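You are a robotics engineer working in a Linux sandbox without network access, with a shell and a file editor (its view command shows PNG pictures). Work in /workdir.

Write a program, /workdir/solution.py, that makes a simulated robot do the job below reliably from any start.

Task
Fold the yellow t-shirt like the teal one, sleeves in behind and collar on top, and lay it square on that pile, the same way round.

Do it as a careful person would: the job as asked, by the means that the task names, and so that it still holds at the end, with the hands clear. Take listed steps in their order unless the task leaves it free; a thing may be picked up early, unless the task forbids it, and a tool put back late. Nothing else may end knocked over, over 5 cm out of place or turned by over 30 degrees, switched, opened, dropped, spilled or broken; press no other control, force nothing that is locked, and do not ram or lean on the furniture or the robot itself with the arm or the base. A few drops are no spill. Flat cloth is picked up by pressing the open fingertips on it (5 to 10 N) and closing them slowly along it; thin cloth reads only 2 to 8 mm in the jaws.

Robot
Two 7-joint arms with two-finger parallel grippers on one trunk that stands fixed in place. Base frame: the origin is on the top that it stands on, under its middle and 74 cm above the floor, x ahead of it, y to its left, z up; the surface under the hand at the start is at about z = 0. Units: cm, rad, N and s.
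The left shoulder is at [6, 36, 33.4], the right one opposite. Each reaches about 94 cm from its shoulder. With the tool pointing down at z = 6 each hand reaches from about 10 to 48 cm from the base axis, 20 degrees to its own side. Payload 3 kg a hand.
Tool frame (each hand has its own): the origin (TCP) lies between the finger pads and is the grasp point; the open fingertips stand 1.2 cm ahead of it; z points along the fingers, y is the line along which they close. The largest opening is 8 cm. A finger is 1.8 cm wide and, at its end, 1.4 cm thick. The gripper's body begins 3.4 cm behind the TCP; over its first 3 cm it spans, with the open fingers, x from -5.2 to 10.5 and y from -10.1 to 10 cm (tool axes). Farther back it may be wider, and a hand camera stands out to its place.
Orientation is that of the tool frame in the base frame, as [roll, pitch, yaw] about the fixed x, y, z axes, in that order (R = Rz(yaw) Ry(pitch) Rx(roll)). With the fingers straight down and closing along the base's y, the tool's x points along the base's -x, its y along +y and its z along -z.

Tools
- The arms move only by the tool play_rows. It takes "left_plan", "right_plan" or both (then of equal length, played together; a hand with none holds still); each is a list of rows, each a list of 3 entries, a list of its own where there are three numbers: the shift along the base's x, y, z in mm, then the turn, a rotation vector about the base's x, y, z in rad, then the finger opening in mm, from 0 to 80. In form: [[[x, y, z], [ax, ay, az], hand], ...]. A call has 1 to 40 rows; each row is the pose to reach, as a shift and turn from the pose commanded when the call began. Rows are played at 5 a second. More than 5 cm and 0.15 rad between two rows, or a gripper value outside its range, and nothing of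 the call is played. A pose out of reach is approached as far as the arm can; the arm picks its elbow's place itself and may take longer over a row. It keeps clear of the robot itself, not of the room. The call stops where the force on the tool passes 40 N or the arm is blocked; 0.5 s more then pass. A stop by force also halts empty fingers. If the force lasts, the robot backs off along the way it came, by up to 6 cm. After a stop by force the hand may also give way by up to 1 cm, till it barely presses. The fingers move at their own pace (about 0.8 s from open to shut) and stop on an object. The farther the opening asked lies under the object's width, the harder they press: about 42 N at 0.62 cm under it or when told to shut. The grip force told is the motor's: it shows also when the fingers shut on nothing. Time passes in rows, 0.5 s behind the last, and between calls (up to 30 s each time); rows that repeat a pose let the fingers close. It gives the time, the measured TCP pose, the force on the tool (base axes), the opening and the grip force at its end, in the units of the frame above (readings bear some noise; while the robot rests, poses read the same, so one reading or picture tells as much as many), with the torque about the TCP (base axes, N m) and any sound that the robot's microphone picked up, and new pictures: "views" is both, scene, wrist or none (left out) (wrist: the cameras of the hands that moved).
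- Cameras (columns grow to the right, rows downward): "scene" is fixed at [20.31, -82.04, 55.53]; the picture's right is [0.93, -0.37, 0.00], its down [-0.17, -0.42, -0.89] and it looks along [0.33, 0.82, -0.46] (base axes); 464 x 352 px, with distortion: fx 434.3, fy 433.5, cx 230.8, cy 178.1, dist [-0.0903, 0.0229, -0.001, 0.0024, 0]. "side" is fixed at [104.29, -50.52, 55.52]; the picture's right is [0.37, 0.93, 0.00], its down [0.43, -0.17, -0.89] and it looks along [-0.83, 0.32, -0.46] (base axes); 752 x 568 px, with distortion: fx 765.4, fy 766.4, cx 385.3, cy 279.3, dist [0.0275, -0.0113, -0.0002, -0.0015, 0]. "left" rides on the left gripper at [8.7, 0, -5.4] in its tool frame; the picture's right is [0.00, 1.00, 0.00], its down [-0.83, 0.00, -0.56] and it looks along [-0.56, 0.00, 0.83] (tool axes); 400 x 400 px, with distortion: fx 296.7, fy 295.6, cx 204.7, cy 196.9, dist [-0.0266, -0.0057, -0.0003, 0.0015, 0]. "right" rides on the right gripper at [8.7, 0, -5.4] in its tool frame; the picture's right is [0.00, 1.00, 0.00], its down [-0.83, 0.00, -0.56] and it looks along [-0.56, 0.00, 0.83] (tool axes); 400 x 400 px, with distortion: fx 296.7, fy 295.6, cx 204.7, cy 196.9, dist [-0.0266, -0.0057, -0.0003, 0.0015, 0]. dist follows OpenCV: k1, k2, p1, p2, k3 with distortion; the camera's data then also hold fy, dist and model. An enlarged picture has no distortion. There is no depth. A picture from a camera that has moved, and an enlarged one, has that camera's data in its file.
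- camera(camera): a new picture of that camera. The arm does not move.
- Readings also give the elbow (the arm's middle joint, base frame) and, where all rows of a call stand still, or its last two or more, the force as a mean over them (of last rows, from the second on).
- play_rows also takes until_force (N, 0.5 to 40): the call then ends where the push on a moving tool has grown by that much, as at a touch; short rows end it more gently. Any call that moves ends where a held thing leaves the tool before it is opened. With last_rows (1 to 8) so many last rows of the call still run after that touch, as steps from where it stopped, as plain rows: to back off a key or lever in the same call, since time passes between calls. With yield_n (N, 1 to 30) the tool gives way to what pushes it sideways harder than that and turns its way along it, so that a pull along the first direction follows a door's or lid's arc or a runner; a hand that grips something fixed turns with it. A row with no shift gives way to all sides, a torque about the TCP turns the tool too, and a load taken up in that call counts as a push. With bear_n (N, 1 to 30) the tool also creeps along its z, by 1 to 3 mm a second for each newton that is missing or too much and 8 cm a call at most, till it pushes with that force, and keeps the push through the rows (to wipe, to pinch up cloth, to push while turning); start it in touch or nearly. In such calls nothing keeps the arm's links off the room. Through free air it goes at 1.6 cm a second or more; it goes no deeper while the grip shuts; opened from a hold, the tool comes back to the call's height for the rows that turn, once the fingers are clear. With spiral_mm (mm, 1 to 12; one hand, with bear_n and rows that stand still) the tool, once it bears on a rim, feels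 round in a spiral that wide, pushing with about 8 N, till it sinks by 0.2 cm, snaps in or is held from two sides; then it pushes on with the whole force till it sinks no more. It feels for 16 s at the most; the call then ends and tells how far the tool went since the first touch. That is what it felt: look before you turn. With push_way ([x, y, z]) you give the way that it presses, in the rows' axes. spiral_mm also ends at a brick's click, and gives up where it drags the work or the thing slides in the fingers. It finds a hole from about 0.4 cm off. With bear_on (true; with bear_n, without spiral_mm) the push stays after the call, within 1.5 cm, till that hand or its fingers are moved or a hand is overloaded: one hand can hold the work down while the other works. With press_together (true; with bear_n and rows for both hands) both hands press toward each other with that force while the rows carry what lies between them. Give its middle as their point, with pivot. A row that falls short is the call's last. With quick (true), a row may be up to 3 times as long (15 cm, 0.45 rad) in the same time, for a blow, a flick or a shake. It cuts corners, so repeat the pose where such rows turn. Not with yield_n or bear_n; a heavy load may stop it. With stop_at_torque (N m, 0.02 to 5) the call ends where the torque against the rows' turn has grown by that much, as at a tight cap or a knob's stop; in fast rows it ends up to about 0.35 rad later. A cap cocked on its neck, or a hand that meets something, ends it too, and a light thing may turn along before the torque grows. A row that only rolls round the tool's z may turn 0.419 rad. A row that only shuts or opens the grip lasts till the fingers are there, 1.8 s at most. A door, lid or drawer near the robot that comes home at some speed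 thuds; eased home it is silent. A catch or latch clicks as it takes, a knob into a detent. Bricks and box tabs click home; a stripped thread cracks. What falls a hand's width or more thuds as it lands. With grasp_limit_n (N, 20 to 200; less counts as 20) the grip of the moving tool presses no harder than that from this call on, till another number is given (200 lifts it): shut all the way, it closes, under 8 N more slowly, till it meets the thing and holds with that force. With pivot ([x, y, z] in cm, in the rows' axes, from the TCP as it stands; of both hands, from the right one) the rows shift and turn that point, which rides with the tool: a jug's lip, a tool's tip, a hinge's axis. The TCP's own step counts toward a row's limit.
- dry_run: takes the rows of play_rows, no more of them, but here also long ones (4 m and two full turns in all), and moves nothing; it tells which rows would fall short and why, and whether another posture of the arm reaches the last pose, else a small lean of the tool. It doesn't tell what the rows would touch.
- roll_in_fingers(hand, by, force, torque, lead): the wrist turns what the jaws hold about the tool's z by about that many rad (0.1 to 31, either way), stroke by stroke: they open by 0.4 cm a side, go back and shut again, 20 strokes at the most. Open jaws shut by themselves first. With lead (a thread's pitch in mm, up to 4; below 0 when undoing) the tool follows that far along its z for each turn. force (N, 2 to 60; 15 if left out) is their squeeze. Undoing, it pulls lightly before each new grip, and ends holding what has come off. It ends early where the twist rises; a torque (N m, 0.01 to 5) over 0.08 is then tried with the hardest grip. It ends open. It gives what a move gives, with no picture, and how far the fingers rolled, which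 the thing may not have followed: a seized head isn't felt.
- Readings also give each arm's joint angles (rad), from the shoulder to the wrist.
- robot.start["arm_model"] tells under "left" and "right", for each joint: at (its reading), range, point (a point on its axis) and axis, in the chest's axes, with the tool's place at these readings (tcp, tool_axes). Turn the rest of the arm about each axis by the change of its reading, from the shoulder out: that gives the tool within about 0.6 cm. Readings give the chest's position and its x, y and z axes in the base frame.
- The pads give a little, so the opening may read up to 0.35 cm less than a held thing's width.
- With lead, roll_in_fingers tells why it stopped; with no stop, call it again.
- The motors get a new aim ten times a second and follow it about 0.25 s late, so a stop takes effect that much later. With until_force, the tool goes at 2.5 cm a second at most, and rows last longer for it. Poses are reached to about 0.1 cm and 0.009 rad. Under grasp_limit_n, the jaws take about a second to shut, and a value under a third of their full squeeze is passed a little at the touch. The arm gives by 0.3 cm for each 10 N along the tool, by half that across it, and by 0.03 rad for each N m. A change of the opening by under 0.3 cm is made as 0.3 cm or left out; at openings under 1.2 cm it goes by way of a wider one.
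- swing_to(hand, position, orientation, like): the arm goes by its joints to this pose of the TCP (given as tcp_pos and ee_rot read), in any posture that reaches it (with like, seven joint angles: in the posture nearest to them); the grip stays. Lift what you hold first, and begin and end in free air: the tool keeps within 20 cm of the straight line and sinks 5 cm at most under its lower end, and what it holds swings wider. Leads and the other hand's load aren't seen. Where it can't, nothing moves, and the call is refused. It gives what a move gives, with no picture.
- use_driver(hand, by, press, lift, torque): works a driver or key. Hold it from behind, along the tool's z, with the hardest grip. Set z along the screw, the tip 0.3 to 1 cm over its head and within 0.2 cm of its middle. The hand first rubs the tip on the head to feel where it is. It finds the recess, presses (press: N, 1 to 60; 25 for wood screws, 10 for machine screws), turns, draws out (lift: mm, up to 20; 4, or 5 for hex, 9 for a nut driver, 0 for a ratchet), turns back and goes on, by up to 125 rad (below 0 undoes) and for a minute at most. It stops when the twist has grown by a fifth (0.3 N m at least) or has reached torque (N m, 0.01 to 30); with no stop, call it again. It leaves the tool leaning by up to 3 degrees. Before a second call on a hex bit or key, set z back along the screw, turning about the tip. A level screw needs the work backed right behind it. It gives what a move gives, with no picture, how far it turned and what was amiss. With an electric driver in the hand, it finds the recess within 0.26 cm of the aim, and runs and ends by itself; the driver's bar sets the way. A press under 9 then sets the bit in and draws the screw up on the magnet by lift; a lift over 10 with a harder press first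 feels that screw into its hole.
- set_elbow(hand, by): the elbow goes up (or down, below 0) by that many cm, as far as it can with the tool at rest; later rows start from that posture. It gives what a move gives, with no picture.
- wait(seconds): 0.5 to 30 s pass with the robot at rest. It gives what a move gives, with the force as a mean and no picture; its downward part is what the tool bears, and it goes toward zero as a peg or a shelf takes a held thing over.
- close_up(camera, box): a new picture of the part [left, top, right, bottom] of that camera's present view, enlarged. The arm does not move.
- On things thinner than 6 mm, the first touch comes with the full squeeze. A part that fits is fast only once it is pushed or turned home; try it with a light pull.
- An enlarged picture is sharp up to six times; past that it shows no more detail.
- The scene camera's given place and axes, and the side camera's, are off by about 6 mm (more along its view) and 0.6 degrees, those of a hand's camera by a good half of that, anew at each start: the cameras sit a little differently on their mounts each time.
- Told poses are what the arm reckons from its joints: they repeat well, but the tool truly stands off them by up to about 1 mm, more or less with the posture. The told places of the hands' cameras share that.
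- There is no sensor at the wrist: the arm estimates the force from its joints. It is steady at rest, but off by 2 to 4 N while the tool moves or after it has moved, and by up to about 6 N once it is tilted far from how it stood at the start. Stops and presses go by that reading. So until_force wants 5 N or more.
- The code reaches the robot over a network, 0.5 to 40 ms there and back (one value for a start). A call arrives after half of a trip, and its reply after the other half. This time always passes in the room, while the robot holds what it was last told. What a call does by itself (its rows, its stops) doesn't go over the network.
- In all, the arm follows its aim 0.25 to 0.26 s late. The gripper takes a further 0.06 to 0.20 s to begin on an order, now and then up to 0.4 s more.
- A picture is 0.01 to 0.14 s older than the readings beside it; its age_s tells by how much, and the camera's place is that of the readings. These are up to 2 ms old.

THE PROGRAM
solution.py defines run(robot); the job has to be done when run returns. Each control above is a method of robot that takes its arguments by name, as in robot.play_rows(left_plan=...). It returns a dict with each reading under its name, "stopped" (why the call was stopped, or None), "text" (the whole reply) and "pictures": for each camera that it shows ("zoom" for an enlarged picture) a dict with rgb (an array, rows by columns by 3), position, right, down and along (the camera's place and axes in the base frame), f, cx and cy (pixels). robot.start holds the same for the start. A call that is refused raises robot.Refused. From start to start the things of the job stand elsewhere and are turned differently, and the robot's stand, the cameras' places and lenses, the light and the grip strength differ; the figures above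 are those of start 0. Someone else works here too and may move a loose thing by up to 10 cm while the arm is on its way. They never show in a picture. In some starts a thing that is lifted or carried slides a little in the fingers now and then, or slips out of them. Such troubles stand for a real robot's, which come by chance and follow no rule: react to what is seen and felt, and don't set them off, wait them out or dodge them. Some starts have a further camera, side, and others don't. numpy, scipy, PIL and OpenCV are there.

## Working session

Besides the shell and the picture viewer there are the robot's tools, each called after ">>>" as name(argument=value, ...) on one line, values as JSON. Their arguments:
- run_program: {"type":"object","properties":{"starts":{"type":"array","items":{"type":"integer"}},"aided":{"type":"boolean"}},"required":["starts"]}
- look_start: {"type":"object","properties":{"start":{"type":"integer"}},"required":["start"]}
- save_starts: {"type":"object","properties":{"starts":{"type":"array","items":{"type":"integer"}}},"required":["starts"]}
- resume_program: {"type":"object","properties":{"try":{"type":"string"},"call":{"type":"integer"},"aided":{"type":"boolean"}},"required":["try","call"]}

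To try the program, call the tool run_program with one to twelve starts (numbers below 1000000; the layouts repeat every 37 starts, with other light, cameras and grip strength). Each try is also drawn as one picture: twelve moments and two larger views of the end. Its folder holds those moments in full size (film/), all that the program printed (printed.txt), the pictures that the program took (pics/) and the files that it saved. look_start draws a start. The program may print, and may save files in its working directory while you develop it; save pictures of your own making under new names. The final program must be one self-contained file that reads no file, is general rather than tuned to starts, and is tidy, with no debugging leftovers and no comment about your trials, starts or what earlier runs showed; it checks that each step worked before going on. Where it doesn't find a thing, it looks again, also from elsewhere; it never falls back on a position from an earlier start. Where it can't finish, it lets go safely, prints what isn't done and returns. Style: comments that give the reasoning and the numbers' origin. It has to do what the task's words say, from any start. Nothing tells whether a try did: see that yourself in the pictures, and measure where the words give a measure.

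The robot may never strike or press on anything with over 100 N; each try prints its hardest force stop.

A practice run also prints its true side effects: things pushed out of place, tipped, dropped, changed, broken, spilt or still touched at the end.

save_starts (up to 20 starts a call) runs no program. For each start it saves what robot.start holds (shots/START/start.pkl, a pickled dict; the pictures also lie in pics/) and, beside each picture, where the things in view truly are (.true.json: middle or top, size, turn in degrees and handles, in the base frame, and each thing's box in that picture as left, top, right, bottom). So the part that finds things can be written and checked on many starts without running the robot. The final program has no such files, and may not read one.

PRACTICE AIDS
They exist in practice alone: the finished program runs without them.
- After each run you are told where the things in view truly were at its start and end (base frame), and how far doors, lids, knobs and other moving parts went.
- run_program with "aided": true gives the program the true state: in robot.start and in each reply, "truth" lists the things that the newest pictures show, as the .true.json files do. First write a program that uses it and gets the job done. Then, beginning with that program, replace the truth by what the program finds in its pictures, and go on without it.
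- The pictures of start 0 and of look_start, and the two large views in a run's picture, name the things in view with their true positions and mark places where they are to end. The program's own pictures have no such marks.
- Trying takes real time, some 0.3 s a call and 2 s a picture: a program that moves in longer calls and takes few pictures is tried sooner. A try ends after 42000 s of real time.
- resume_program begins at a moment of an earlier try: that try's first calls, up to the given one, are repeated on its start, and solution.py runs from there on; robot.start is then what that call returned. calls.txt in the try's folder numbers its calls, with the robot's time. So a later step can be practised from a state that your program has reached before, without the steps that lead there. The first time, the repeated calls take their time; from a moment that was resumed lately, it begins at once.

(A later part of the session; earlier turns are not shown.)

```bash
cd /workdir; cat dev/a_core.py dev/log.py dev/b_arms.py
```

```text
import collections
import itertools
import re

import cv2
import numpy as np
from scipy import ndimage, optimize
from scipy.spatial.transform import Rotation

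HANDS = ('left', 'right')
OTHER = {'left': 'right', 'right': 'left'}
SIDE = {'left': 1, 'right': -1}
BASE = {'left': np.array([6.0, 36.0]), 'right': np.array([6.0, -36.0])}
CAMERA_AT = np.array([8.7, 0.0, -5.4])
CAMERA_SLANT = 0.594


def unit(angle):
    return np.stack([np.cos(angle), np.sin(angle)], -1)


def bearing(v):
    return np.arctan2(v[..., 1], v[..., 0])


def wrap(angle):
    return (angle + np.pi) % (2 * np.pi) - np.pi


def length(v):
    return np.linalg.norm(v, axis=-1)


def direction(v):
    return v / (length(v)[..., None] + 1e-9)


def project(pic, points):
    d = points - np.asarray(pic['position'])
    depth = d @ np.asarray(pic['along'])
    ahead = depth > 1
    depth = np.where(ahead, depth, 1)
    x, y = d @ np.asarray(pic['right']) / depth, d @ np.asarray(pic['down']) / depth
    r2 = x * x + y * y
    k1, k2, p1, p2, k3 = pic.get('dist', np.zeros(5))
    radial = 1 + r2 * (k1 + r2 * (k2 + r2 * k3))
    u = pic['f'] * (x * radial + 2 * p1 * x * y + p2 * (r2 + 2 * x * x)) + pic['cx']
    v = pic.get('fy', pic['f']) * (y * radial + p1 * (r2 + 2 * y * y) + 2 * p2 * x * y) + pic['cy']
    good = ahead & (r2 < 1.5)
    return np.where(good, u, -99).astype(np.float32), np.where(good, v, -99).astype(np.float32)


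def hsv(rgb):
    return cv2.split(cv2.cvtColor(cv2.GaussianBlur(rgb, (0, 0), 0.8).astype(np.float32) / 255, cv2.COLOR_RGB2HSV))


def is_yellow(rgb):
    h, s, v = hsv(rgb)
    return (h > 33) & (h < 66) & (s > 0.48) & (v > 0.08)


def is_teal(rgb):
    h, s, v = hsv(rgb)
    return (h > 164) & (h < 200) & (s > 0.33) & (v > 0.12)


def is_table(rgb):
    h, s, v = hsv(rgb)
    return (h > 62) & (h < 152) & (s > 0.1) & (s < 0.5) & (v > 0.1)


class Grid:
    def __init__(self, centre, half, step):
        self.step = step
        self.origin = np.asarray(centre[:2], float) - half
        self.n = int(2 * half / step)
        self.xy = self.origin + step * np.moveaxis(np.indices((self.n, self.n)), 0, -1)

    def sample(self, pic, image, z, outside=0):
        u, v = project(pic, np.dstack([self.xy, np.full((self.n, self.n), z)]))
        return cv2.remap(image.astype(np.float32), u, v, cv2.INTER_LINEAR, borderValue=outside)

    def read(self, field, xy):
        index = np.moveaxis((xy - self.origin) / self.step, -1, 0)
        return ndimage.map_coordinates(field, index.reshape(2, -1), order=1, mode='nearest').reshape(xy.shape[:-1])


def largest(mask):
    labels, count = ndimage.label(mask)
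    if not count:
        return mask
    return labels == 1 + np.argmax(np.bincount(labels.ravel())[1:])


def find_table(pics):
    grid = Grid((25, 0), 95, 1.0)
    score = np.zeros((grid.n, grid.n))
    for pic in pics:
        rgb = pic['rgb']
        top = is_table(rgb) | is_yellow(rgb) | is_teal(rgb)
        h, s, v = hsv(rgb)
        vote = np.where(top, 1.0, np.where((s > 0.1) & (h < 45), -1.0, -0.3))
        score += grid.sample(pic, vote, 0.0)
    score = np.clip(score, -1, 1)
    seen = score != 0
    xy, score = grid.xy[seen], score[seen]
    best = (-np.inf,)
    for angle in np.radians(np.arange(0, 90)):
        ways = unit(angle + np.arange(4) * np.pi / 2)
        along = np.rint(xy @ ways.T).astype(int)
        edges = np.full(4, 30)
        for k in list(range(4)) * 3:
            inside = (np.delete(along, k, 1) <= np.delete(edges, k)).all(1)
            gain = np.cumsum(np.bincount(along[inside, k].clip(0), score[inside]))
            edges[k] = np.argmax(gain)
        if gain.max() > best[0]:
            best = (gain.max(), ways, edges.astype(float))
    return best[1], best[2]


import os, time, json
class Log:
    def __init__(s): s.f=open('log.txt','a'); s.t0=time.time(); s.n=0
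    def __call__(s,*a): print(*[np.round(x,2).tolist() if isinstance(x,(np.ndarray,float,np.floating)) else x for x in a],file=s.f,flush=True)
    def call(s,arms,last,count,opt):
        l=arms.reading; s.n+=1
        o=[f"m{s.n} t={l['time_s']:.1f} real={time.time()-s.t0:.0f} rows={count}"]
        for h,p in last.items():
            e=length(arms.now(h)[:3]-p[:3])
            o.append(f"{h[0]}:{np.round(arms.now(h)[:6],1).tolist()} F{l[h+'_force']} w{l[h+'_width']}"+(f' ERR{e:.1f}' if e>0.6 else '')+f" e{length(links(h,arms.now(h))[0][5]-l[h+'_elbow']):.0f} q{np.round(l.get(h+'_joint angles',[0]),1).tolist()}".replace(', ',','))
        s(*o,opt or '', l['stopped'] or '')
        for line in l['text'].split('\n'):
            if line and not any(line.startswith(k) for k in ('time_s','left_','right_','chest','left joints','right joints','stopped','stops so far')): s('     |',line[:300])
    def truth(s,rep,tag=''):
        s(tag,'PICS',sorted(f[:3] for f in os.listdir('pics'))[-1] if os.path.isdir('pics') else '')
        for t in rep.get('truth',[]):
            if 'yellow' in t['name']: s(tag,'TRUTH',t['own_corners'],'neck',t['neck'],'open',t['lies_open'],'top',t['top_z'],'corners',t['corners'])
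            elif 'teal' in t['name']: s(tag,'TEAL',t['centre'],t.get('yaw'))
    def shot(s,arms,tag,*cameras):
        for c in cameras:
            try: rep=arms.robot.camera(camera=c)
            except arms.robot.Refused: pass
        s.truth(rep,tag)
LOG=Log()
START=int(os.getcwd().split('start')[-1].split('_')[0]) if 'start' in os.getcwd() else -1


def pose(xy, z, yaw, lean=(0, 0), grip=0):
    return np.array([xy[0], xy[1], z, yaw, lean[0], lean[1], grip], float)


def changed(p, z=None, grip=None):
    p = np.array(p, float)
    p[2] = p[2] if z is None else z
    p[6] = p[6] if grip is None else grip
    return p


def attitude(p):
    tip = np.stack([p[..., 5], -p[..., 4], 0 * p[..., 4]], -1)
    return Rotation.from_rotvec(tip) * Rotation.from_euler('z', p[..., 3]) * Rotation.from_euler('y', np.pi)


def shifted(p, by):
    return p + np.pad(by, (0, 7 - len(by)))


def backed(p, by, grip=None):
    return changed(shifted(p, attitude(p).apply([0, 0, -by])), grip=grip)


def middle_yaw(hand, xy):
    return bearing(xy[..., :2] - BASE[hand]) - SIDE[hand] * 0.785


def camera_pose(at, target, yaw=None):
    d = np.append(target, 0) - at
    yaw = bearing(d) if yaw is None else yaw
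    p = pose(at, at[2], yaw, direction(d[:2]) * np.arctan2(length(d[:2]), -d[2]) - CAMERA_SLANT * unit(yaw), 80)
    return shifted(p, -attitude(p).apply(CAMERA_AT))


class Arms:
    def __init__(self, robot):
        self.robot = robot
        self.reading = robot.start
        self.grip = {h: 10 * min(self.width(h), 8.0) for h in HANDS}

    def width(self, hand):
        return self.reading[hand + '_width']

    def now(self, hand):
        place = np.array(self.reading[hand + '_tcp_pos'])
        turn = Rotation.from_euler('xyz', self.reading[hand + '_ee_rot'])
        z = turn.apply([0, 0, 1])
        lean = direction(z[:2]) * np.arctan2(length(z[:2]), -z[2])
        x = (Rotation.from_rotvec([-lean[1], lean[0], 0]) * turn).apply([-1, 0, 0])
        middle = middle_yaw(hand, place)
        return pose(place, place[2], middle + wrap(bearing(x) - middle), lean, self.grip[hand])

    def steps(self, stops):
        at = {h: self.now(h) for h in HANDS if any(h in stop for stop in stops)}
        steps, ends = [], []
        for stop in stops:
            goal = {h: stop.get(h, at[h]) for h in at}
            count = max(max(5 * length(goal[h][:3] - at[h][:3]) / stop.get('speed', 23), length(goal[h][3:6] - at[h][3:6]) / 0.13) for h in at)
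            for t in np.linspace(0, 1, 1 + max(1, int(np.ceil(count - 1e-6))))[1:]:
                steps.append({h: changed(at[h] + t * (goal[h] - at[h]), grip=goal[h][6]) for h in at})
            at = goal
            ends.append(len(steps) - 1)
        return steps, ends

    def plans(self, steps):
        plans = {}
        for hand in steps[0]:
            start, path = self.now(hand), np.array([step[hand] for step in steps])
            turns = (attitude(path) * attitude(start).inv()).as_rotvec()
            for before, turn in zip(turns, turns[1:]):
                other_way = turn - 2 * np.pi * direction(turn)
                if length(other_way - before) < length(turn - before):
                    turn[:] = other_way
            plans[hand + '_plan'] = [[(10 * (p - start)[:3]).tolist(), turn.tolist(), float(p[6])] for p, turn in zip(path, turns)]
        return plans

    def move(self, *stops, views='none', **options):
        steps, misses = self.steps(stops)[0], 0
        while steps:
            turned = [max(length(step[h][3:6] - steps[0][h][3:6]) for h in step) for step in steps[:40]]
            count = int(np.argmax(np.append(turned, 9) > 2.5))
            self.reading = self.robot.play_rows(**self.plans(steps[:count]), views=views if count == len(steps) else 'none', **options)
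            short = re.search(r'as far as the arm can: row (\d+)', self.reading['text'])
            done = int(short[1]) if short else count
            last, steps = steps[done - 1], steps[done:]
            self.grip.update({h: p[6] for h, p in last.items()})
            LOG.call(self, last, done, options)
            misses += bool(short)
            if self.reading['stopped'] or misses > 3 or short and max(length(self.now(h)[:3] - p[:3]) for h, p in last.items()) > 3:
                return False
            if short and steps:
                steps = self.steps(steps)[0]
        return True

    def first_miss(self, stops):
        steps, ends = self.steps(stops)
        keep = np.union1d(ends, np.linspace(0, len(steps) - 1, 40 - len(stops)).round().astype(int))
        try:
            text = self.robot.dry_run(**self.plans([steps[i] for i in keep]))['text']
        except self.robot.Refused as why:
            LOG('   refused', why)
            return list(steps[0]), len(stops) - 1
        misses = sorted((int(row), hand) for hand, row in re.findall(r'(left|right) hand would fall short: row (\d+)', text))
        if not misses:
            return None
        row, hand = misses[0]
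        LOG('   dry', hand, 'stop', int(np.searchsorted(ends, keep[row - 1])), 'of', len(stops), steps[keep[row - 1]][hand][:6].round(1), re.findall(r'\(row \d+: ([^;]*; [^;]*)', text)[:1])
        return [hand], int(np.searchsorted(ends, keep[row - 1]))

    def swing(self, hand, p):
        if length(p[:3] - self.now(hand)[:3]) < 0.5 and length(p[3:6] - self.now(hand)[3:6]) < 0.03:
            return True
        try:
            self.reading = self.robot.swing_to(hand=hand, position=p[:3].tolist(), orientation=attitude(p).as_euler('xyz').tolist(), like=posture(hand, p))
        except self.robot.Refused as why:
            LOG('   swing refused', hand, p[:6].round(1), why)
            return False
        LOG.call(self, {hand: p}, 'swing', '')
        return not self.reading['stopped']

    def picture(self, camera):
        reply = self.robot.camera(camera=camera)
        LOG.last = reply
        return reply['pictures'][camera]
```

```bash
cd /workdir; cat dev/c_plan.py dev/d_shirt.py
```

```text
RADII = np.array([9, 8, 8, 7, 6.5, 6.5, 6, 6, 7, 7, 6, 5, 4, 5.3, 4, 3, 2.5], np.float32)
BODY = np.array([(x, y, -3.4) for x in (-3.2, 3.2) for y in (-10, -5, 0, 5, 10)] + [(10.5, 0, -4)])
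TWISTS = (0, -0.5, 0.5, -1.0, 1.0, -1.57, 1.57)
PINCH_LEANS = ((0, 0), (0.25, 0), (-0.15, 0), (-0.3, 0), (-0.55, 0), (-0.3, -0.12), (0, 0.12))
AIR_LEANS = ((0, 0), (0, 0.3), (0, 0.55), (0, -0.3), (0, -0.55), (-0.3, 0), (0.25, 0))
PARKED = {h: np.array([pose(BASE[h] + 32 * unit(SIDE[h] * out), 42, SIDE[h] * (out - 0.8), grip=80) for out in (0.3, 0.9, 1.4)]) for h in HANDS}
PILE_HALF = np.array([11.45, 9.45])
PILE_TOP = 4.2


def tool_axes(p):
    return attitude(p.reshape(-1, 7)).as_matrix().reshape(*p.shape[:-1], 3, 3)


def links(hand, p):
    x, y, z = np.moveaxis(tool_axes(p), -1, 0)
    tcp, shoulder = p[..., :3], np.append(BASE[hand], 33.4)
    flange = tcp - 20.7 * z
    out = direction((flange - shoulder) * [1, 1, 0])
    wrist = flange - 8.8 * direction(out - z * (out * z).sum(-1, keepdims=True))
    span, way = length(wrist - shoulder)[..., None], direction(wrist - shoulder)
    along = (32.66 ** 2 - 39.28 ** 2 + span ** 2) / (2 * span)
    up = [0, 0, 1] * (way * out).sum(-1, keepdims=True) - out * way[..., 2:]
    elbow = shoulder + along * way + np.sqrt((32.66 ** 2 - along ** 2).clip(0)) * direction(up)
    spheres = ([shoulder * [1, 1, t] + 0 * tcp for t in (0.25, 0.6, 1)]
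               + [shoulder + t * (elbow - shoulder) for t in (0.33, 0.67, 1)]
               + [elbow + t * (wrist - elbow) for t in (0.25, 0.5, 0.75, 1)]
               + [flange, flange + 8 * z] + [tcp - 7 * z + t * y for t in (-6.5, 0, 6.5)] + [tcp - 6 * z + 8 * x, tcp - z])
    return np.stack(spheres, -2).astype(np.float32), span[..., 0]


def posture(hand, p):
    shoulder, elbow, wrist = links(hand, p)[0][[2, 5, 9]]
    out = bearing(wrist - shoulder)
    upper, fore = (np.arctan2(link[:2] @ unit(out), link[2]) for link in (elbow - shoulder, wrist - elbow))
    joints = [-SIDE[hand] * out, upper - 0.255, 0, fore - upper + 0.467, 0, np.pi - 0.212 - fore - p[4:6] @ unit(out), SIDE[hand] * (p[3] - out)]
    return [float(q) for q in joints]


def gaps(a, b, first=0):
    return (length(a[..., first:, None, :] - b[..., None, first:, :]) - RADII[first:, None] - RADII[first:]).min((-1, -2))


def worry(margin):
    return np.exp(-np.maximum(margin, -8) / 1.2)


class Room:
    def __init__(self, ways, edges, pile):
        self.ways, self.edges, self.pile = ways, edges, pile

    def inside_edge(self, xy):
        return (self.edges - xy @ self.ways.T).min(-1)

    def off_pile(self, xy):
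        beyond = abs(self.pile.local(xy[..., :2])) - PILE_HALF[::-1]
        return length(beyond.clip(0)) + beyond.max(-1).clip(max=0)

    def off_robot(self, xy):
        return np.minimum.reduce([length(xy) - 5.5] + [length(xy - BASE[h]) - 9 for h in HANDS])

    def free(self, xy):
        return np.minimum.reduce([self.inside_edge(xy), self.off_pile(xy), self.off_robot(xy)])

    def footing(self, xy):
        return np.maximum(self.free(xy), -self.off_pile(xy) - 1)

    def height(self, xy):
        return PILE_TOP * np.clip(0.75 - self.off_pile(xy) / 2, 0, 1)

    def spot(self, xy):
        return np.append(xy, 1.5 + PILE_TOP * (self.off_pile(xy) < 0))

    def over_pile(self, track):
        lift = PILE_TOP * np.clip(2.5 - self.off_pile(track) / 2, 0, 1) * (track[:, 2] < 12)
        return track + np.outer(lift, [0, 0, 1])

    def headroom(self, poses):
        body = poses[..., None, :3] + BODY @ np.swapaxes(tool_axes(poses), -1, -2)
        return np.minimum(body[..., 2] - 0.5, np.maximum(body[..., 2] - PILE_TOP, self.off_pile(body) - 0.5)).min(-1)

    def arm_cost(self, hand, poses):
        spheres, span = links(hand, poses)
        margins = [1.5 * (span - 22), 1.5 * (71.4 - span), 10 * (2.86 - abs(poses[..., 3] - middle_yaw(hand, poses))),
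                   (length(spheres[..., :2]) - RADII).min(-1) - 1.5,
                   (length(spheres[..., 10:, None, :] - spheres[..., None, :3, :]) - RADII[10:, None] - RADII[:3]).min((-1, -2)) + 0.5,
                   3 * self.headroom(poses)]
        return spheres, worry(np.array(margins)).sum(0)


def choices(hand, track, twists, first_leans, leans):
    yaw = np.unwrap(track[:, 3])[:, None] + twists
    yaw -= 2 * np.pi * np.rint((yaw - middle_yaw(hand, track)[:, None]).mean(0) / (2 * np.pi))
    leans = np.array([first_leans] + [leans] * (len(track) - 1))[:, None]
    poses = np.zeros((*yaw.shape, leans.shape[2], 7))
    poses[..., :3], poses[..., 3] = track[:, None, None, :3], yaw[..., None]
    poses[..., 4:6] = unit(poses[..., 3]) * leans[..., :1] + direction(poses[..., :2] - BASE[hand]) * leans[..., 1:]
    poses[..., :2] -= 1.2 * poses[..., 4:6]
    return poses


class Plan:
    def __init__(self, room, tracks, pinching=HANDS, cost=0.0, note=None, twists=TWISTS[:5], twist_cost=0.15, leans=None):
        self.moving, self.pinching, self.extra, self.note = list(tracks), list(pinching), cost, note
        self.poses, self.costs, spheres = {}, {}, {}
        for h in HANDS:
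            if h in tracks:
                air = leans or AIR_LEANS
                self.poses[h] = choices(h, np.asarray(tracks[h], float), twists, leans or (PINCH_LEANS if h in pinching else air), air)
                liking = twist_cost * np.abs(twists)[:, None] + 0.2 * length(self.poses[h][..., 4:6])
            else:
                self.poses[h], liking = PARKED[h][None, :, None], 0.02 * np.arange(3)[:, None]
            spheres[h], cost = room.arm_cost(h, self.poses[h])
            if h in tracks and h in pinching:
                above = self.poses[h][0].copy()
                above[..., :3] -= 12 * tool_axes(above)[..., 2]
                cost[0] = np.maximum(cost[0], room.arm_cost(h, above)[1]) + 0.8 * length(above[..., 4:6])
            self.costs[h] = cost + liking
        a, b = (spheres[h].reshape(len(spheres[h]), -1, 3) for h in HANDS)
        apart = np.sqrt(abs((a * a).sum(-1)[:, :, None] + (b * b).sum(-1)[:, None] - 2 * a @ b.transpose(0, 2, 1)))
        apart = apart.reshape(-1, *spheres['left'].shape[1:4], *spheres['right'].shape[1:4])
        self.meeting = worry(((apart - RADII[:, None, None, None]).min(3) - RADII).min(-1))
        self.choose()

    def choose(self):
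        total = self.meeting + self.costs['left'][..., None, None] + self.costs['right'][:, None, None]
        each = total.min((2, 4))
        overall = (each.mean(0) + each.max(0)) / 2
        twists = np.unravel_index(overall.argmin(), overall.shape)
        self.cost, self.stops = self.extra + overall.min(), []
        for k, table in enumerate(total[:, twists[0], :, twists[1]]):
            leans = np.unravel_index(table.argmin(), table.shape)
            self.stops.append({h: self.poses[h][k % len(self.poses[h]), twist, lean] for h, twist, lean in zip(HANDS, twists, leans)})

    def shun(self, hand, poses):
        for p, weight in zip(poses, (0.8, 0.25)):
            d = self.poses[hand] - p
            self.costs[hand] += weight * np.exp(-(length(d[..., :3]) / 3.5) ** 2 - (d[..., 3] / 0.5) ** 2 - (length(d[..., 4:6]) / 0.2) ** 2)
        self.choose()


def reach_cost(points):
    cost = 0
    for hand in HANDS:
        xy, z, other = points[hand][..., :2], points[hand][..., 2], points[OTHER[hand]][..., :2]
        radius, way = length(xy - BASE[hand]), direction(xy - BASE[hand])
        farthest = 11 + np.sqrt(72 ** 2 - (z - 12.7) ** 2)
        cost = cost + worry(radius - 20) + worry(farthest - radius) + worry(length(xy) - 14) + worry(length(xy - BASE[OTHER[hand]]) - 19)
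        for thing, gap in ((other, 8), (np.zeros(2), 8)):
            aside = -SIDE[hand] * (way[..., 0] * (thing - xy)[..., 1] - way[..., 1] * (thing - xy)[..., 0])
            cost = cost + worry(np.where(((thing - xy) * way).sum(-1) < 0, aside, length(thing - xy)) / 2 - gap / 2).clip(max=8)
    return cost


FOLD = 9.1
GRIP_LINE = FOLD + 1.8
HALF_OUTLINE = np.array([(0, -1.3), (3, -1.1), (4.3, -0.7), (5.15, -0.15), (6.3, -1), (13.8, -4), (19.5, -7.2), (25.1, -11.4),
                         (19.9, -19.1), (16.3, -18), (16.3, -43), (0, -43)])
SHOULDER = np.array([GRIP_LINE, -4.2])
CUFF = np.array([23.2, -11.7])
HEM_CORNER = np.array([15.0, -41.7])
HEM_FOLD = np.array([GRIP_LINE, -41.6])


class Frame:
    def __init__(self, origin, angle, sign=1):
        self.origin, self.angle, self.sign = np.asarray(origin, float), angle, sign
        self.axes = np.array([sign * unit(angle - np.pi / 2), unit(angle)])

    def __call__(self, points):
        points = np.array(points, float)
        points[..., :2] = self.origin + points[..., :2] @ self.axes
        return points

    def local(self, xy):
        return (xy - self.origin) @ self.axes.T


def patch(xs, ys):
    return np.array([(x, y) for x in xs for y in ys], float)


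def mirrored(half):
    return np.vstack([half, half[::-1] * [-1, 1]])


def along_edges(polygon, step=0.5):
    walked = np.r_[0, np.cumsum(length(np.diff(polygon, axis=0)))]
    return np.stack([np.interp(np.linspace(0, walked[-1], int(walked[-1] / step) + 2), walked, c) for c in polygon.T], -1)


def pair(hand, a, b):
    return dict(zip((hand, OTHER[hand]), np.broadcast_arrays(np.asarray(a, float), np.asarray(b, float))))


def either_way(a, b):
    return [(0, pair(hand, a, b)) for hand in HANDS]


def on_table(points):
    return np.c_[points, [1.5] * len(points)][:, None]


def placed(frame, tracks):
    return {h: frame(track) for h, track in tracks.items()}


def facing(tracks):
    return {h: np.c_[tracks[h], bearing(tracks[OTHER[h]] - tracks[h])] for h in HANDS}


def swept(tracks):
    ends = along_edges(np.hstack([track[:, :2] for track in tracks.values()]), 7)
    return np.linspace(ends[:, :2], ends[:, 2:], 7).reshape(-1, 2)


def trail(end, way, hang, drag):
    rows = np.array([(hang + drag, hang + 5), ((hang + drag) / 2 - 1.5, hang / 2 + 1), (5, 6.5), (0, 2.7)])
    return np.c_[end - rows[:, :1] * way, rows[:, 1]]


def side_tracks(drag, points=(SHOULDER, HEM_FOLD)):
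    tracks = []
    for x, y in points:
        flap = max(x - GRIP_LINE, 0)
        tracks.append(np.vstack([trail((x, y), (1, 0), 35, drag)[:-1],
                                 (x - 0.3 * flap, y, 2.9 + 0.3 * flap), (x - flap, y, 2.8 + 0.62 * flap), (x - 2 * flap, y, 2.7)]))
    if all(x <= GRIP_LINE + 0.01 for x, _ in points):
        tracks = [np.delete(track, [3, 4], 0) for track in tracks]
    return tracks


def end_tracks(kind, half, drag):
    y, way, hang = dict(shoulders=(-4.6, 1, 39), hem=(HEM_CORNER[1], -1, 42))[kind]
    return [trail((x, y), (0, way), hang, drag) for x in (half, -half)]


def arc(start, end, z, end_z):
    start, end = np.asarray(start, float), np.asarray(end, float)
    radius = max(length(end - start) / 2, 2)
    return np.array([(*(start + t * (end - start)), z + t * (end_z - z) + up * radius)
                     for t, up in ((0, 0), (0.17, 0.55), (0.5, 0.85), (0.83, 0.52), (1, 0))])


def pile_hand(room):
    return min(HANDS, key=lambda h: length(room.pile.origin - BASE[h]))


def corner_hand(room):
    return 'right' if room.pile.axes[0, 1] > 0 else 'left'


def landing(room, half, grip, hang, short):
    tracks = [room.pile(trail((x, grip + short), (0, -1), hang, LAND_DRAG)) for x in (-half, half)]
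    touch = room.height(room.pile([0, grip + short + hang]))
    return pair(corner_hand(room), *(track + np.outer([touch, (touch + PILE_TOP) / 2, PILE_TOP, PILE_TOP], [0, 0, 1]) for track in tracks))


LAND_DRAG = 4
Lay = collections.namedtuple('Lay', 'tracks bare pinches loose later cost drag sign', defaults=((), 0, 0, 1))
Site = collections.namedtuple('Site', 'total cost frame lay')


def cone_lays(hand):
    held = (0, 37, 22)
    tracks = pair(hand, [(0, 4, 51), held, held], [(0, -12, 75), (0, -3, 1.5), (0, 6, 1.5)])
    return [Lay(tracks, patch((-3, 3), (-3, 7)), np.array([(0.0, 2)]), patch((-6, 6), (15, 30)))]


def wide_lays(hand):
    for drag, short, sign in itertools.product((4, 9, 14), (0, 8), (1, -1)):
        rows = np.array([(0, short - 32 - drag, 37), (0, short - 15 - drag / 2, 18), (0, min(short - 4, -1), 6 + max(short - 3, 0)), (0, 0, 2.6)])
        shoulders = np.array([(20.4, short - 12.9), (1.6, short - 27.8)])
        top = np.array([(17, -21), (10, -27), (-13, -30), (-14, -21), (-8, -12), (8, -12)]) + [0, short]
        yield Lay(pair(hand, rows + [23, 0, 0], rows - [23, 0, 0]), np.array([(-23.0, 0), (-17, -6), (17, -6)]), shoulders, top,
                  [either_way(*on_table(shoulders))], 0.06 * (14 - drag) + 0.07 * short, drag, sign)


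def side_lays(hand, room):
    far = np.array([CUFF, HEM_CORNER, SHOULDER]) * [-1, 1]
    flap = pair(hand, *(arc(p, (-2 * FOLD - p[0], p[1]), 1.5, 3)[::2] for p in far[:2]))
    half = either_way(*(arc((x, -41.9), (x, -6), 1.5, 4)[[0, 2, 3, 4]] for x in (8.3, -8.3)))
    for drag, sign in itertools.product((4, 9, 14), (1, -1)):
        corners = pair(corner_hand(room), *on_table([(sign * 8.5, -21), (-sign * 8.5, -21)]))
        yield Lay(pair(hand, *side_tracks(drag)), patch((-FOLD, 0, FOLD), np.linspace(-43, 0, 9)), far, patch([-16.3], np.linspace(-43, -5, 6)),
                  [[(0, flap)], half, [(0, corners)]], 0.06 * (14 - drag), drag, sign)


def end_lays(hand, kind, side_sites):
    grips = [SHOULDER, HEM_FOLD]
    least = min(site.total for site in side_sites.values())
    later = [[(site.total - least, pair(h, *on_table(grips) * [-sign, 1, 1])) for (h, sign), site in side_sites.items()]]
    if kind == 'shoulders':
        later.append(either_way(*on_table([HEM_CORNER, HEM_CORNER * [-1, 1]])))
    for drag in (3, 7, 11):
        yield Lay(pair(hand, *end_tracks(kind, 12 if kind == 'shoulders' else 15, drag)), patch((-8, 0, 8), np.linspace(-38, -8, 6)),
                  mirrored(np.array(grips)), mirrored(np.array([(16.3, -43), (16.3, -30), (18, -18), (18, -6), (5, 0)])), later, 0.08 * (11 - drag), drag)


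def find_sites(room, lays, count):
    spots = patch(np.arange(8, 66, 2.0), np.arange(-44, 45, 2.0))
    spots = spots[room.free(spots) > 1]
    found = []
    for lay, angle in itertools.product(lays, np.radians(np.arange(0, 360, 10))):
        turned = Frame((0, 0), angle, lay.sign)
        if direction(turned(lay.tracks['left'][-1] - lay.tracks['right'][-1])[:2])[1] < -0.45:
            continue
        origins = spots - turned(lay.bare.mean(0))
        cost = lay.cost + worry(room.free(origins[:, None] + turned(lay.bare)).min(1) - 0.5)
        origins, cost = np.c_[origins, 0 * cost][cost < 5, None], cost[cost < 5]
        if not len(cost):
            continue
        at = lambda points: origins[..., :2] + turned(points)
        cost += (worry(room.footing(at(lay.pinches)) - 1.5).clip(max=3) + 0.6 * (room.off_pile(at(lay.pinches)) < 0)).sum(1)
        cost += 1.5 * (1 - np.clip(room.free(at(lay.loose)) / 4 + 0.5, 0, 1)).mean(1)
        cost += worry(room.off_robot(at(swept(lay.tracks))).min(1) - 1)
        ends = at([track[-1, :2] for track in lay.tracks.values()])
        cost += worry(room.inside_edge(ends).min(1) / 2 + 2) + worry(room.off_pile(ends).min(1) - 3).clip(max=1.5)
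        reach = lambda tracks: reach_cost({h: origins + turned(track) for h, track in tracks.items()}).max(1) / 2
        total = cost + reach(lay.tracks) + sum(np.min([extra + reach(tracks) for extra, tracks in step], 0) for step in lay.later)
        found += [Site(total[i], cost[i], Frame(origins[i, 0, :2], angle, lay.sign), lay) for i in np.argsort(total)[:5:2]]
    rated = []
    for _, cost, frame, lay in sorted(found, key=lambda site: site.total)[:count]:
        arms = lambda tracks, pinching=HANDS: Plan(room, facing(placed(frame, tracks)), pinching, twists=TWISTS[:3]).cost
        cost += sum(min(extra + arms(tracks) for extra, tracks in step) for step in lay.later)
        rated.append(Site(cost + arms(lay.tracks, ()), cost, frame, lay))
    return sorted(rated, key=lambda site: site.total)
```

```bash
cd /workdir; cat dev/e_see.py dev/f_moves.py
```

```text
def is_print(rgb, saturation=0.3):
    h, s, v = hsv(rgb)
    return ((h < 20) | (h > 345) | ((h > 74) & (h < 150))) & (s > saturation) & (v > 0.1)


def is_shirt(rgb):
    return is_yellow(rgb) | is_print(rgb, 0.55)


def unhidden(pic):
    v, u = np.indices(pic['rgb'].shape[:2])
    return ((v - pic['cy']) / pic['f'] < 0.24) | (abs(u - pic['cx']) / pic['f'] < 0.3)


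def signed_distance(mask):
    return np.where(mask, ndimage.distance_transform_edt(mask) - 0.5, 0.5 - ndimage.distance_transform_edt(~mask))


class Shape:
    def __init__(self, pics, centre, z, test=is_shirt):
        self.grid = grid = Grid(centre, 45, 0.25)
        self.pics, self.z = pics, z(grid.xy) if callable(z) else np.full((grid.n, grid.n), z)
        depths = []
        for pic in pics:
            vote = grid.sample(pic, np.where(test(pic['rgb']), 1, -1) * unhidden(pic), self.z)
            seen = abs(vote) > 1e-3
            if (vote > 0).any():
                nearest = ndimage.distance_transform_edt(~seen, return_distances=False, return_indices=True)
                blob = ndimage.binary_fill_holes(ndimage.binary_opening(vote[tuple(nearest)] > 0, iterations=2))
                depths.append(np.where(ndimage.binary_closing(seen), signed_distance(blob) * grid.step, np.nan))
        low, high = (how.reduce(depths + [np.full_like(self.z, np.nan)]) for how in (np.fmin, np.fmax))
        both = np.nan_to_num(low + np.minimum(high - low, 0.8) / 2, nan=-1)
        self.mask = ndimage.binary_fill_holes(largest(ndimage.gaussian_filter(both, 1) > 0))
        self.points = grid.xy[self.mask]
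        self.area = len(self.points) * grid.step ** 2
        self.depth = signed_distance(self.mask) * grid.step
        self.printed = ((self.depth > 2) & (sum(grid.sample(p, is_print(p['rgb']), self.z) for p in pics) > 0.5)).sum() * grid.step ** 2
        self.outline = np.zeros((0, 2))
        if self.area:
            ring = max(cv2.findContours(self.mask.astype(np.uint8), cv2.RETR_EXTERNAL, cv2.CHAIN_APPROX_NONE)[0], key=len)
            ring = ndimage.gaussian_filter1d(grid.origin + grid.step * ring[:, 0, ::-1], 1.0, axis=0, mode='wrap')
            self.outline = along_edges(ring if cv2.contourArea(ring.astype(np.float32), True) > 0 else ring[::-1], 0.25)

    def inside(self, xy):
        return self.grid.read(self.depth, np.asarray(xy, float))

    def raised(self, xy):
        return np.concatenate([xy, self.grid.read(self.z, xy)[..., None]], -1)

    def extent(self, frame, axis, ats, way):
        local = frame.local(self.points)
        return np.array([way * (way * local[abs(local[:, 1 - axis] - at) < 0.4, axis]).max(initial=-99) for at in ats])

    def tip(self, near, way, reach, room, inset=1.15):
        points = self.grid.xy[(self.depth > inset) & (length(self.grid.xy - near) < reach)]
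        points = points[room.footing(points) > 1]
        return points[np.argmax(points @ way)] if len(points) else None

    def change(self, pic, spot):
        near = Grid(spot, 7, 0.5)
        rows = np.indices(pic['rgb'].shape[:2])[0]
        vote = near.sample(pic, np.where(is_shirt(pic['rgb']), 1, -1) * ((rows - pic['cy']) / pic['f'] < 0.22), self.raised(near.xy)[..., 2])
        depth = self.inside(near.xy)
        gone, come = (((sign * depth > 1.5) & (sign * vote < -0.5)).mean() for sign in (1, -1))
        LOG('   still', gone, come)
        return max(gone, come / 2)

    def lobes(self):
        core = self.depth > min(4.5, 0.8 * self.depth.max())
        beyond, nearest = ndimage.distance_transform_edt(~core, return_indices=True)
        beyond = beyond * self.grid.step * (self.depth > 1.1)
        found = []
        for _ in range(6):
            index = np.unravel_index(beyond.argmax(), beyond.shape)
            spot = self.grid.xy[index]
            found.append((beyond[index], spot, bearing(self.grid.xy[tuple(nearest[:, index[0], index[1]])] - spot)))
            beyond[length(self.grid.xy - spot) < 6] = 0
        return found

    def corners(self):
        ring, found = self.outline, []
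        arm = np.arange(6, 45)
        for i in range(len(ring)):
            lines = []
            for part in (ring[(i + arm) % len(ring)], ring[(i - arm) % len(ring)]):
                middle = part.mean(0)
                spread, axes = np.linalg.eigh(np.cov((part - middle).T))
                lines.append((middle, axes[:, 1] * np.sign(axes[:, 1] @ (middle - ring[i])), np.sqrt(abs(spread[0]))))
            (p, u, rough_u), (q, v, rough_v) = lines
            angle = np.arccos(np.clip(u @ v, -1, 1))
            if not 0.95 < angle < 2.0 or self.inside(ring[i] + 3 * (u + v)) < 1:
                continue
            apex = p + u * np.linalg.solve(np.c_[u, -v], q - p)[0]
            found.append(Corner(rough_u + rough_v + 0.3 * length(apex - ring[i]) + 0.6 * abs(angle - 1.5), apex, (u, v)))
        best = []
        for corner in sorted(found, key=lambda c: c.flaw):
            if all(length(corner.apex - other.apex) > 6 for other in best):
                best.append(corner)
        return best


Corner = collections.namedtuple('Corner', 'flaw apex edges')
PILE_OUTLINE = along_edges(mirrored(np.array([(0, 10.3), (3, 10.5), (5, 11.1), (6.6, 9.9), (8.7, 9.1), (9.2, 8), (9, -2), (8.7, -9), (7.7, -10.7), (0, -11.4)])))
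OUTLINE = along_edges(mirrored(HALF_OUTLINE), 0.6)
FLAT_SIDE = OUTLINE[OUTLINE[:, 0] > -6.5]
TOP_EDGE = FLAT_SIDE[(FLAT_SIDE[:, 1] > -8) | (FLAT_SIDE[:, 0] > 19)]
COLLAR = OUTLINE[(abs(OUTLINE[:, 0]) < 8.3) & (OUTLINE[:, 1] > -5)]
NECKLINE = along_edges(np.array([(-2, -6.8), (0, -7.2), (2, -6.8), (3.7, -5.7), (5, -4)]), 0.3)


def misfit(misses):
    return float(np.sqrt(np.mean(np.minimum(np.square(misses), 1.44))))


def fit(shape, points, frame):
    def misses(p):
        depth = shape.inside(Frame(p[:2], p[2] / 20, frame.sign)(points))
        return depth - np.clip(np.median(depth), -0.7, 0.7)
    found = optimize.least_squares(misses, [*frame.origin, 20 * frame.angle], loss='cauchy', f_scale=0.6, max_nfev=40)
    return misfit(found.fun), Frame(found.x[:2], found.x[2] / 20, frame.sign)


def find_folded(shape):
    middle, _, degrees = cv2.minAreaRect(shape.outline.astype(np.float32))
    return sorted((fit(shape, PILE_OUTLINE, Frame(middle, np.radians(degrees + 90 * k))) for k in range(4)), key=lambda f: f[0])


def find_pile(pics, near):
    shape = Shape(pics, near, PILE_TOP - 0.4, is_teal)
    return find_folded(shape)[0] if shape.area > 300 else (np.inf, None)


def find_tops(shape):
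    ring, found = shape.outline, []
    cuff, collar = HALF_OUTLINE[7], HALF_OUTLINE[3]
    for sign in (1, -1):
        other = np.roll(ring, -93 * sign, 0)
        angles = np.pi / 2 + bearing(other - ring) - bearing((collar - cuff) * [sign, 1])
        frames = [Frame(p - Frame((0, 0), a, sign)((cuff + collar) / 2), a, sign) for p, a in zip((ring + other)[::2] / 2, angles[::2])]
        rough = np.minimum(abs(shape.inside([f(TOP_EDGE) for f in frames])), 2.5).mean(1)
        minima = np.flatnonzero(rough == ndimage.minimum_filter1d(rough, 11, mode='wrap'))
        for i in minima[np.argsort(rough[minima])[:3]]:
            flaw, frame = fit(shape, TOP_EDGE, frames[i])
            collar_flaw, own = fit(shape, COLLAR, frame)
            if flaw < 0.37:
                found.append((flaw, frame))
            elif flaw < 0.56 and collar_flaw < 0.23 and length(own.origin - frame.origin) < 2:
                found.append((flaw, own))
    return sorted(found, key=lambda f: f[0])


def neckline_contrast(shape, frame):
    normal = direction(np.gradient(NECKLINE, axis=0)) @ [[0, 1], [-1, 0]]
    shifts = patch(np.arange(-1.2, 1.3, 0.2), np.arange(-1, 1.1, 0.2))[:, None]
    best = 0
    for pic in shape.pics:
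        light = np.log(cv2.GaussianBlur(pic['rgb'].astype(np.float32).sum(-1), (0, 0), 0.6) + 1)
        outer, seam, inner = (cv2.remap(light, *project(pic, shape.raised(frame(NECKLINE + shifts + d * normal))), cv2.INTER_LINEAR) for d in (-0.55, 0, 0.55))
        dark = ndimage.uniform_filter1d(np.minimum(outer, inner) - seam, 5, axis=1)
        best = max(best, np.percentile(dark, 30, axis=1).max())
    return best


def face_up(shape, frame):
    return shape.printed > 1.5 or neckline_contrast(shape, frame) > 0.025


def hem_frame(corner, across, along):
    sign = np.sign(wrap(bearing(across) - bearing(along)))
    turned = Frame((0, 0), bearing(along + unit(bearing(across) - sign * np.pi / 2)), sign)
    return Frame(corner.apex - turned(HALF_OUTLINE[10]), turned.angle, sign)


def find_flat_sides(shape, corners):
    for corner in corners:
        for across, along in itertools.permutations(corner.edges):
            hem = hem_frame(corner, across, along)
            fits = [fit(shape, COLLAR, Frame(hem([x, 0]), hem.angle, hem.sign)) for x in (-3, 0, 3)]
            for flaw, collar in sorted(fits, key=lambda f: f[0]):
                x, y = hem.local(collar.origin)
                LOG('   flat?', corner.apex, flaw, x, y, wrap(collar.angle - hem.angle)) if abs(x) < 8 and abs(y) < 8 else None
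                if flaw < 0.3 and -4 < x < 2.5 and abs(y) < 3 and abs(wrap(collar.angle - hem.angle)) < 0.3:
                    yield flaw + 0.1 * abs(x), collar, hem
                    break


def squared(shape, heading):
    middle, _, degrees = cv2.minAreaRect(shape.outline.astype(np.float32))
    frame = Frame(middle, min(np.radians(degrees + 90 * np.arange(4)), key=lambda a: abs(wrap(a - heading))))
    reach = np.ptp(frame.local(shape.outline)[:, 1]) / 2
    ys = np.linspace(2.5 - reach, reach - 5, 10)
    slope, shift = np.polyfit(ys, (shape.extent(frame, 0, ys, 1) + shape.extent(frame, 0, ys, -1)) / 2, 1)
    return Frame(frame([shift, 0]), frame.angle - np.arctan(slope))


class Setback(Exception):
    pass


class NoWay(Setback):
    pass


def at_speed(stops, speed):
    return [dict(stop, speed=speed) for stop in stops]


def spaced(stop, more):
    return {h: shifted(stop[h], more / 2 * direction((stop[h] - stop[OTHER[h]])[:2])) for h in HANDS}


def carried(grips, tracks):
    t = np.array([0.08, 0.35, 0.7, 1])
    start, end = np.array([grips[h] for h in HANDS]), np.array([tracks[h][0] for h in HANDS])
    across = [(left - right)[:2] for left, right in (start, end)]
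    turns = [np.pi / 2 + wrap(bearing(d) - np.pi / 2) for d in across]
    half = min(length(start[0] - start[1]), length(across[1])) / 2 * unit(turns[0] + t * (turns[1] - turns[0]))
    middle = (np.outer(1 - t, start.mean(0)) + np.outer(t, end.mean(0)))[:, :2]
    z = np.maximum(end[0, 2] * np.array([0.42, 0.8, 1, 1]), start[:, 2].max())
    return {h: np.vstack([grips[h], np.c_[middle + SIDE[h] * half, z], tracks[h]]) for h in HANDS}


class Worker:
    def __init__(self, robot):
        self.arms = Arms(robot)
        self.holding = set()
        self.room = None
        self.empty_pinches = self.alarms = 0
        self.dice = np.random.default_rng(0)

    def move(self, *stops, **options):
        if not self.arms.move(*stops, **options):
            raise Setback(self.arms.reading['stopped'] or 'an arm fell short')
        if any(self.arms.width(h) < 0.08 for h in self.holding):
            raise Setback('the cloth slipped out of the fingers')

    def swing(self, goal):
        todo = list(goal)
        for _ in range(2):
            todo = [h for h in todo if not self.arms.swing(h, goal[h])]
        if todo and len(goal) == 2:
            first, second = todo[0], OTHER[todo[0]]
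            if any(self.arms.swing(second, p) for p in PARKED[second]):
                todo = [h for h in (first, second) if not self.arms.swing(h, goal[h])]
        return todo

    def look(self, target):
        for ahead, apart in ((15, 27), (22, 32), (12, 38)):
            if not self.swing({h: camera_pose(np.array([0.5 * target[0] + ahead, 0.6 * target[1] + apart * SIDE[h], 56]), target) for h in HANDS}):
                break
        return [self.arms.picture(h) for h in HANDS]

    def watch(self, hand, target, height):
        offsets = np.vstack([[0, 0], *(r * unit(np.arange(6) * np.pi / 3) for r in (11, 22))])
        eyes = np.array([(*(target + offset), height) for offset in offsets for _ in range(5)])
        poses = np.array([camera_pose(eye, target, middle_yaw(hand, target) + 0.9 * (k % 5 - 2)) for k, eye in enumerate(eyes)])
        spheres, cost = self.room.arm_cost(hand, poses)
        theirs = links(OTHER[hand], self.arms.now(OTHER[hand]))[0]
        seen = np.c_[target + np.vstack([[0, 0], 13 * unit(np.arange(6) * np.pi / 3)]), np.zeros(7)]
        sight = np.linspace(eyes[:, None], seen, 8).transpose(1, 0, 2, 3).reshape(len(eyes), -1, 1, 3)
        cost += worry(gaps(spheres, theirs) - 2) + 0.5 * worry((length(sight - theirs) - RADII).min((1, 2)) / 2)
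        cost += 0.015 * length(eyes[:, :2] - target) + 0.03 * abs(poses[:, 3] - self.arms.now(hand)[3])
        if not any(self.arms.swing(hand, p) for p in poses[np.argsort(cost)[:8]]):
            raise NoWay('no way to a place to look from')
        return [self.arms.picture(hand)]

    def first_clash(self, stops):
        steps, ends = self.arms.steps(stops)
        poses = {h: np.array([step.get(h, self.arms.now(h)) for step in steps]) for h in HANDS}
        meet = gaps(*(links(h, poses[h])[0] for h in HANDS), first=11) < 0
        for hands, bad in [(HANDS, meet)] + [([h], self.room.headroom(poses[h]) < 0) for h in steps[0]]:
            if bad[2:].any():
                LOG('   clash', hands, 'stop', int(np.searchsorted(ends, 2 + bad[2:].argmax())))
                return hands, int(np.searchsorted(ends, 2 + bad[2:].argmax()))
        return None

    def ready_poses(self, plan, variety):
        offsets = np.vstack([[0, 0], *(r * unit(np.arange(6) * np.pi / 3) for r in (4, 8))])
        poses, spheres, costs = {}, {}, {}
        for h, first in plan.stops[0].items():
            above = [shifted(backed(first, up), offset) for up in (17, 24) for offset in offsets]
            poses[h] = np.array([self.arms.now(h)] if h in self.holding else above if h in plan.pinching else [first])
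            spheres[h], cost = self.room.arm_cost(h, poses[h])
            costs[h] = (cost + worry(links(h, poses[h])[1] - 23) + worry(length(poses[h][:, :2]) - 16)
                        + 0.03 * length(poses[h][:, :3] - first[:3]) + variety * self.dice.random(len(cost)))
        total = costs['left'][:, None] + costs['right'] + worry((gaps(spheres['left'][:, None], spheres['right']) - 3) / 2)
        return {h: poses[h][k] for h, k in zip(HANDS, np.unravel_index(total.argmin(), total.shape)) if h not in self.holding}

    def approach(self, plans, opening):
        swings = 0
        for attempt in range(60):
            plan = min(plans, key=lambda p: p.cost)
            ready, miss = self.ready_poses(plan, 0.15 * swings), None
            if attempt % 12 == 11 or any(length((self.arms.now(h) - p)[:3]) > 13 or abs((self.arms.now(h) - p)[3]) > 1.1 for h, p in ready.items()):
                swings += 1
                if swings > 8:
                    break
                refused = self.swing(ready)
                miss = refused and (refused, 0)
            stops = [{h: stop[h] for h in plan.moving} for stop in plan.stops]
            hover = {h: backed(p, 9, opening) if h in plan.pinching else p for h, p in stops[0].items()}
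            miss = miss or self.first_clash([hover, *stops]) or self.arms.first_miss([hover, *stops])
            if not miss:
                LOG('plan cost', plan.cost, 'extra', plan.extra, 'tries', attempt, 'swings', swings)
                return plan, hover, stops
            for hand, other_plan in itertools.product(miss[0], plans):
                other_plan.shun(hand, [plan.stops[max(miss[1] - back, 0)][hand] for back in (1, 2)])
        raise NoWay('the arms have no way for the next step')

    def take(self, shape, plans, opening=30, thickness=0.0):
        if not plans:
            raise NoWay('no place to take the cloth to')
        plan, hover, stops = self.approach(plans, opening)
        if plan.pinching:
            self.move(hover, views='wrist')
            moved = any(shape.change(self.arms.reading['pictures'][h], stops[0][h][:2]) > 0.15 * (1 + self.alarms) for h in plan.pinching)
            self.alarms = self.alarms + 1 if moved else 0
            if moved:
                raise Setback('the shirt has been moved')
            low = {h: shifted(changed(p, grip=opening), [0, 0, 0.12 + thickness + 0.5 * length(p[4:6])]) for h, p in stops[0].items() if h in plan.pinching}
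            shut = {h: changed(p, grip=0) for h, p in low.items()}
            self.move({h: backed(p, 2.5) for h, p in low.items()}, dict(low, speed=6))
            self.arms.move(low, low, shut, shut, bear_n=7, push_way=[0, 0, -1])
            self.holding |= set(plan.pinching)
            self.empty_pinches = self.empty_pinches + 1 if any(self.arms.width(h) < 0.14 for h in low) else 0
            if self.empty_pinches:
                raise Setback('a pinch caught nothing')
        return stops[1:], plan.note

    def release(self, hands, opening=32):
        self.holding -= set(hands)
        if hands:
            opened = {h: changed(self.arms.now(h), grip=opening) for h in hands}
            self.arms.move(opened, {h: backed(p, 4) for h, p in opened.items()}, {h: backed(p, 12, 80) for h, p in opened.items()})

    def carry_and_lay(self, stops, feel=0.0, speeds=(23, 22, 11)):
        if feel:
            self.move(*at_speed(stops[:4], speeds[0]))
            self.arms.move(dict(spaced(stops[4], feel), speed=2.5), until_force=6)
            lacking = length((stops[4]['left'] - stops[4]['right'])[:2]) + feel - length((self.arms.now('left') - self.arms.now('right'))[:2])
            LOG('stretch lacking', lacking)
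            stops = [spaced(stop, -max(lacking, 0)) for stop in stops]
        else:
            self.move(*at_speed([*stops[:3], stops[4]], speeds[0]))
        LOG.shot(self.arms, 'HANG', 'scene')
        self.move(*at_speed(stops[5:7], speeds[1]), *at_speed(stops[7:], speeds[2]))
        let_go = [self.arms.now(h)[:2] for h in HANDS]
        self.release(HANDS)
        return let_go
```

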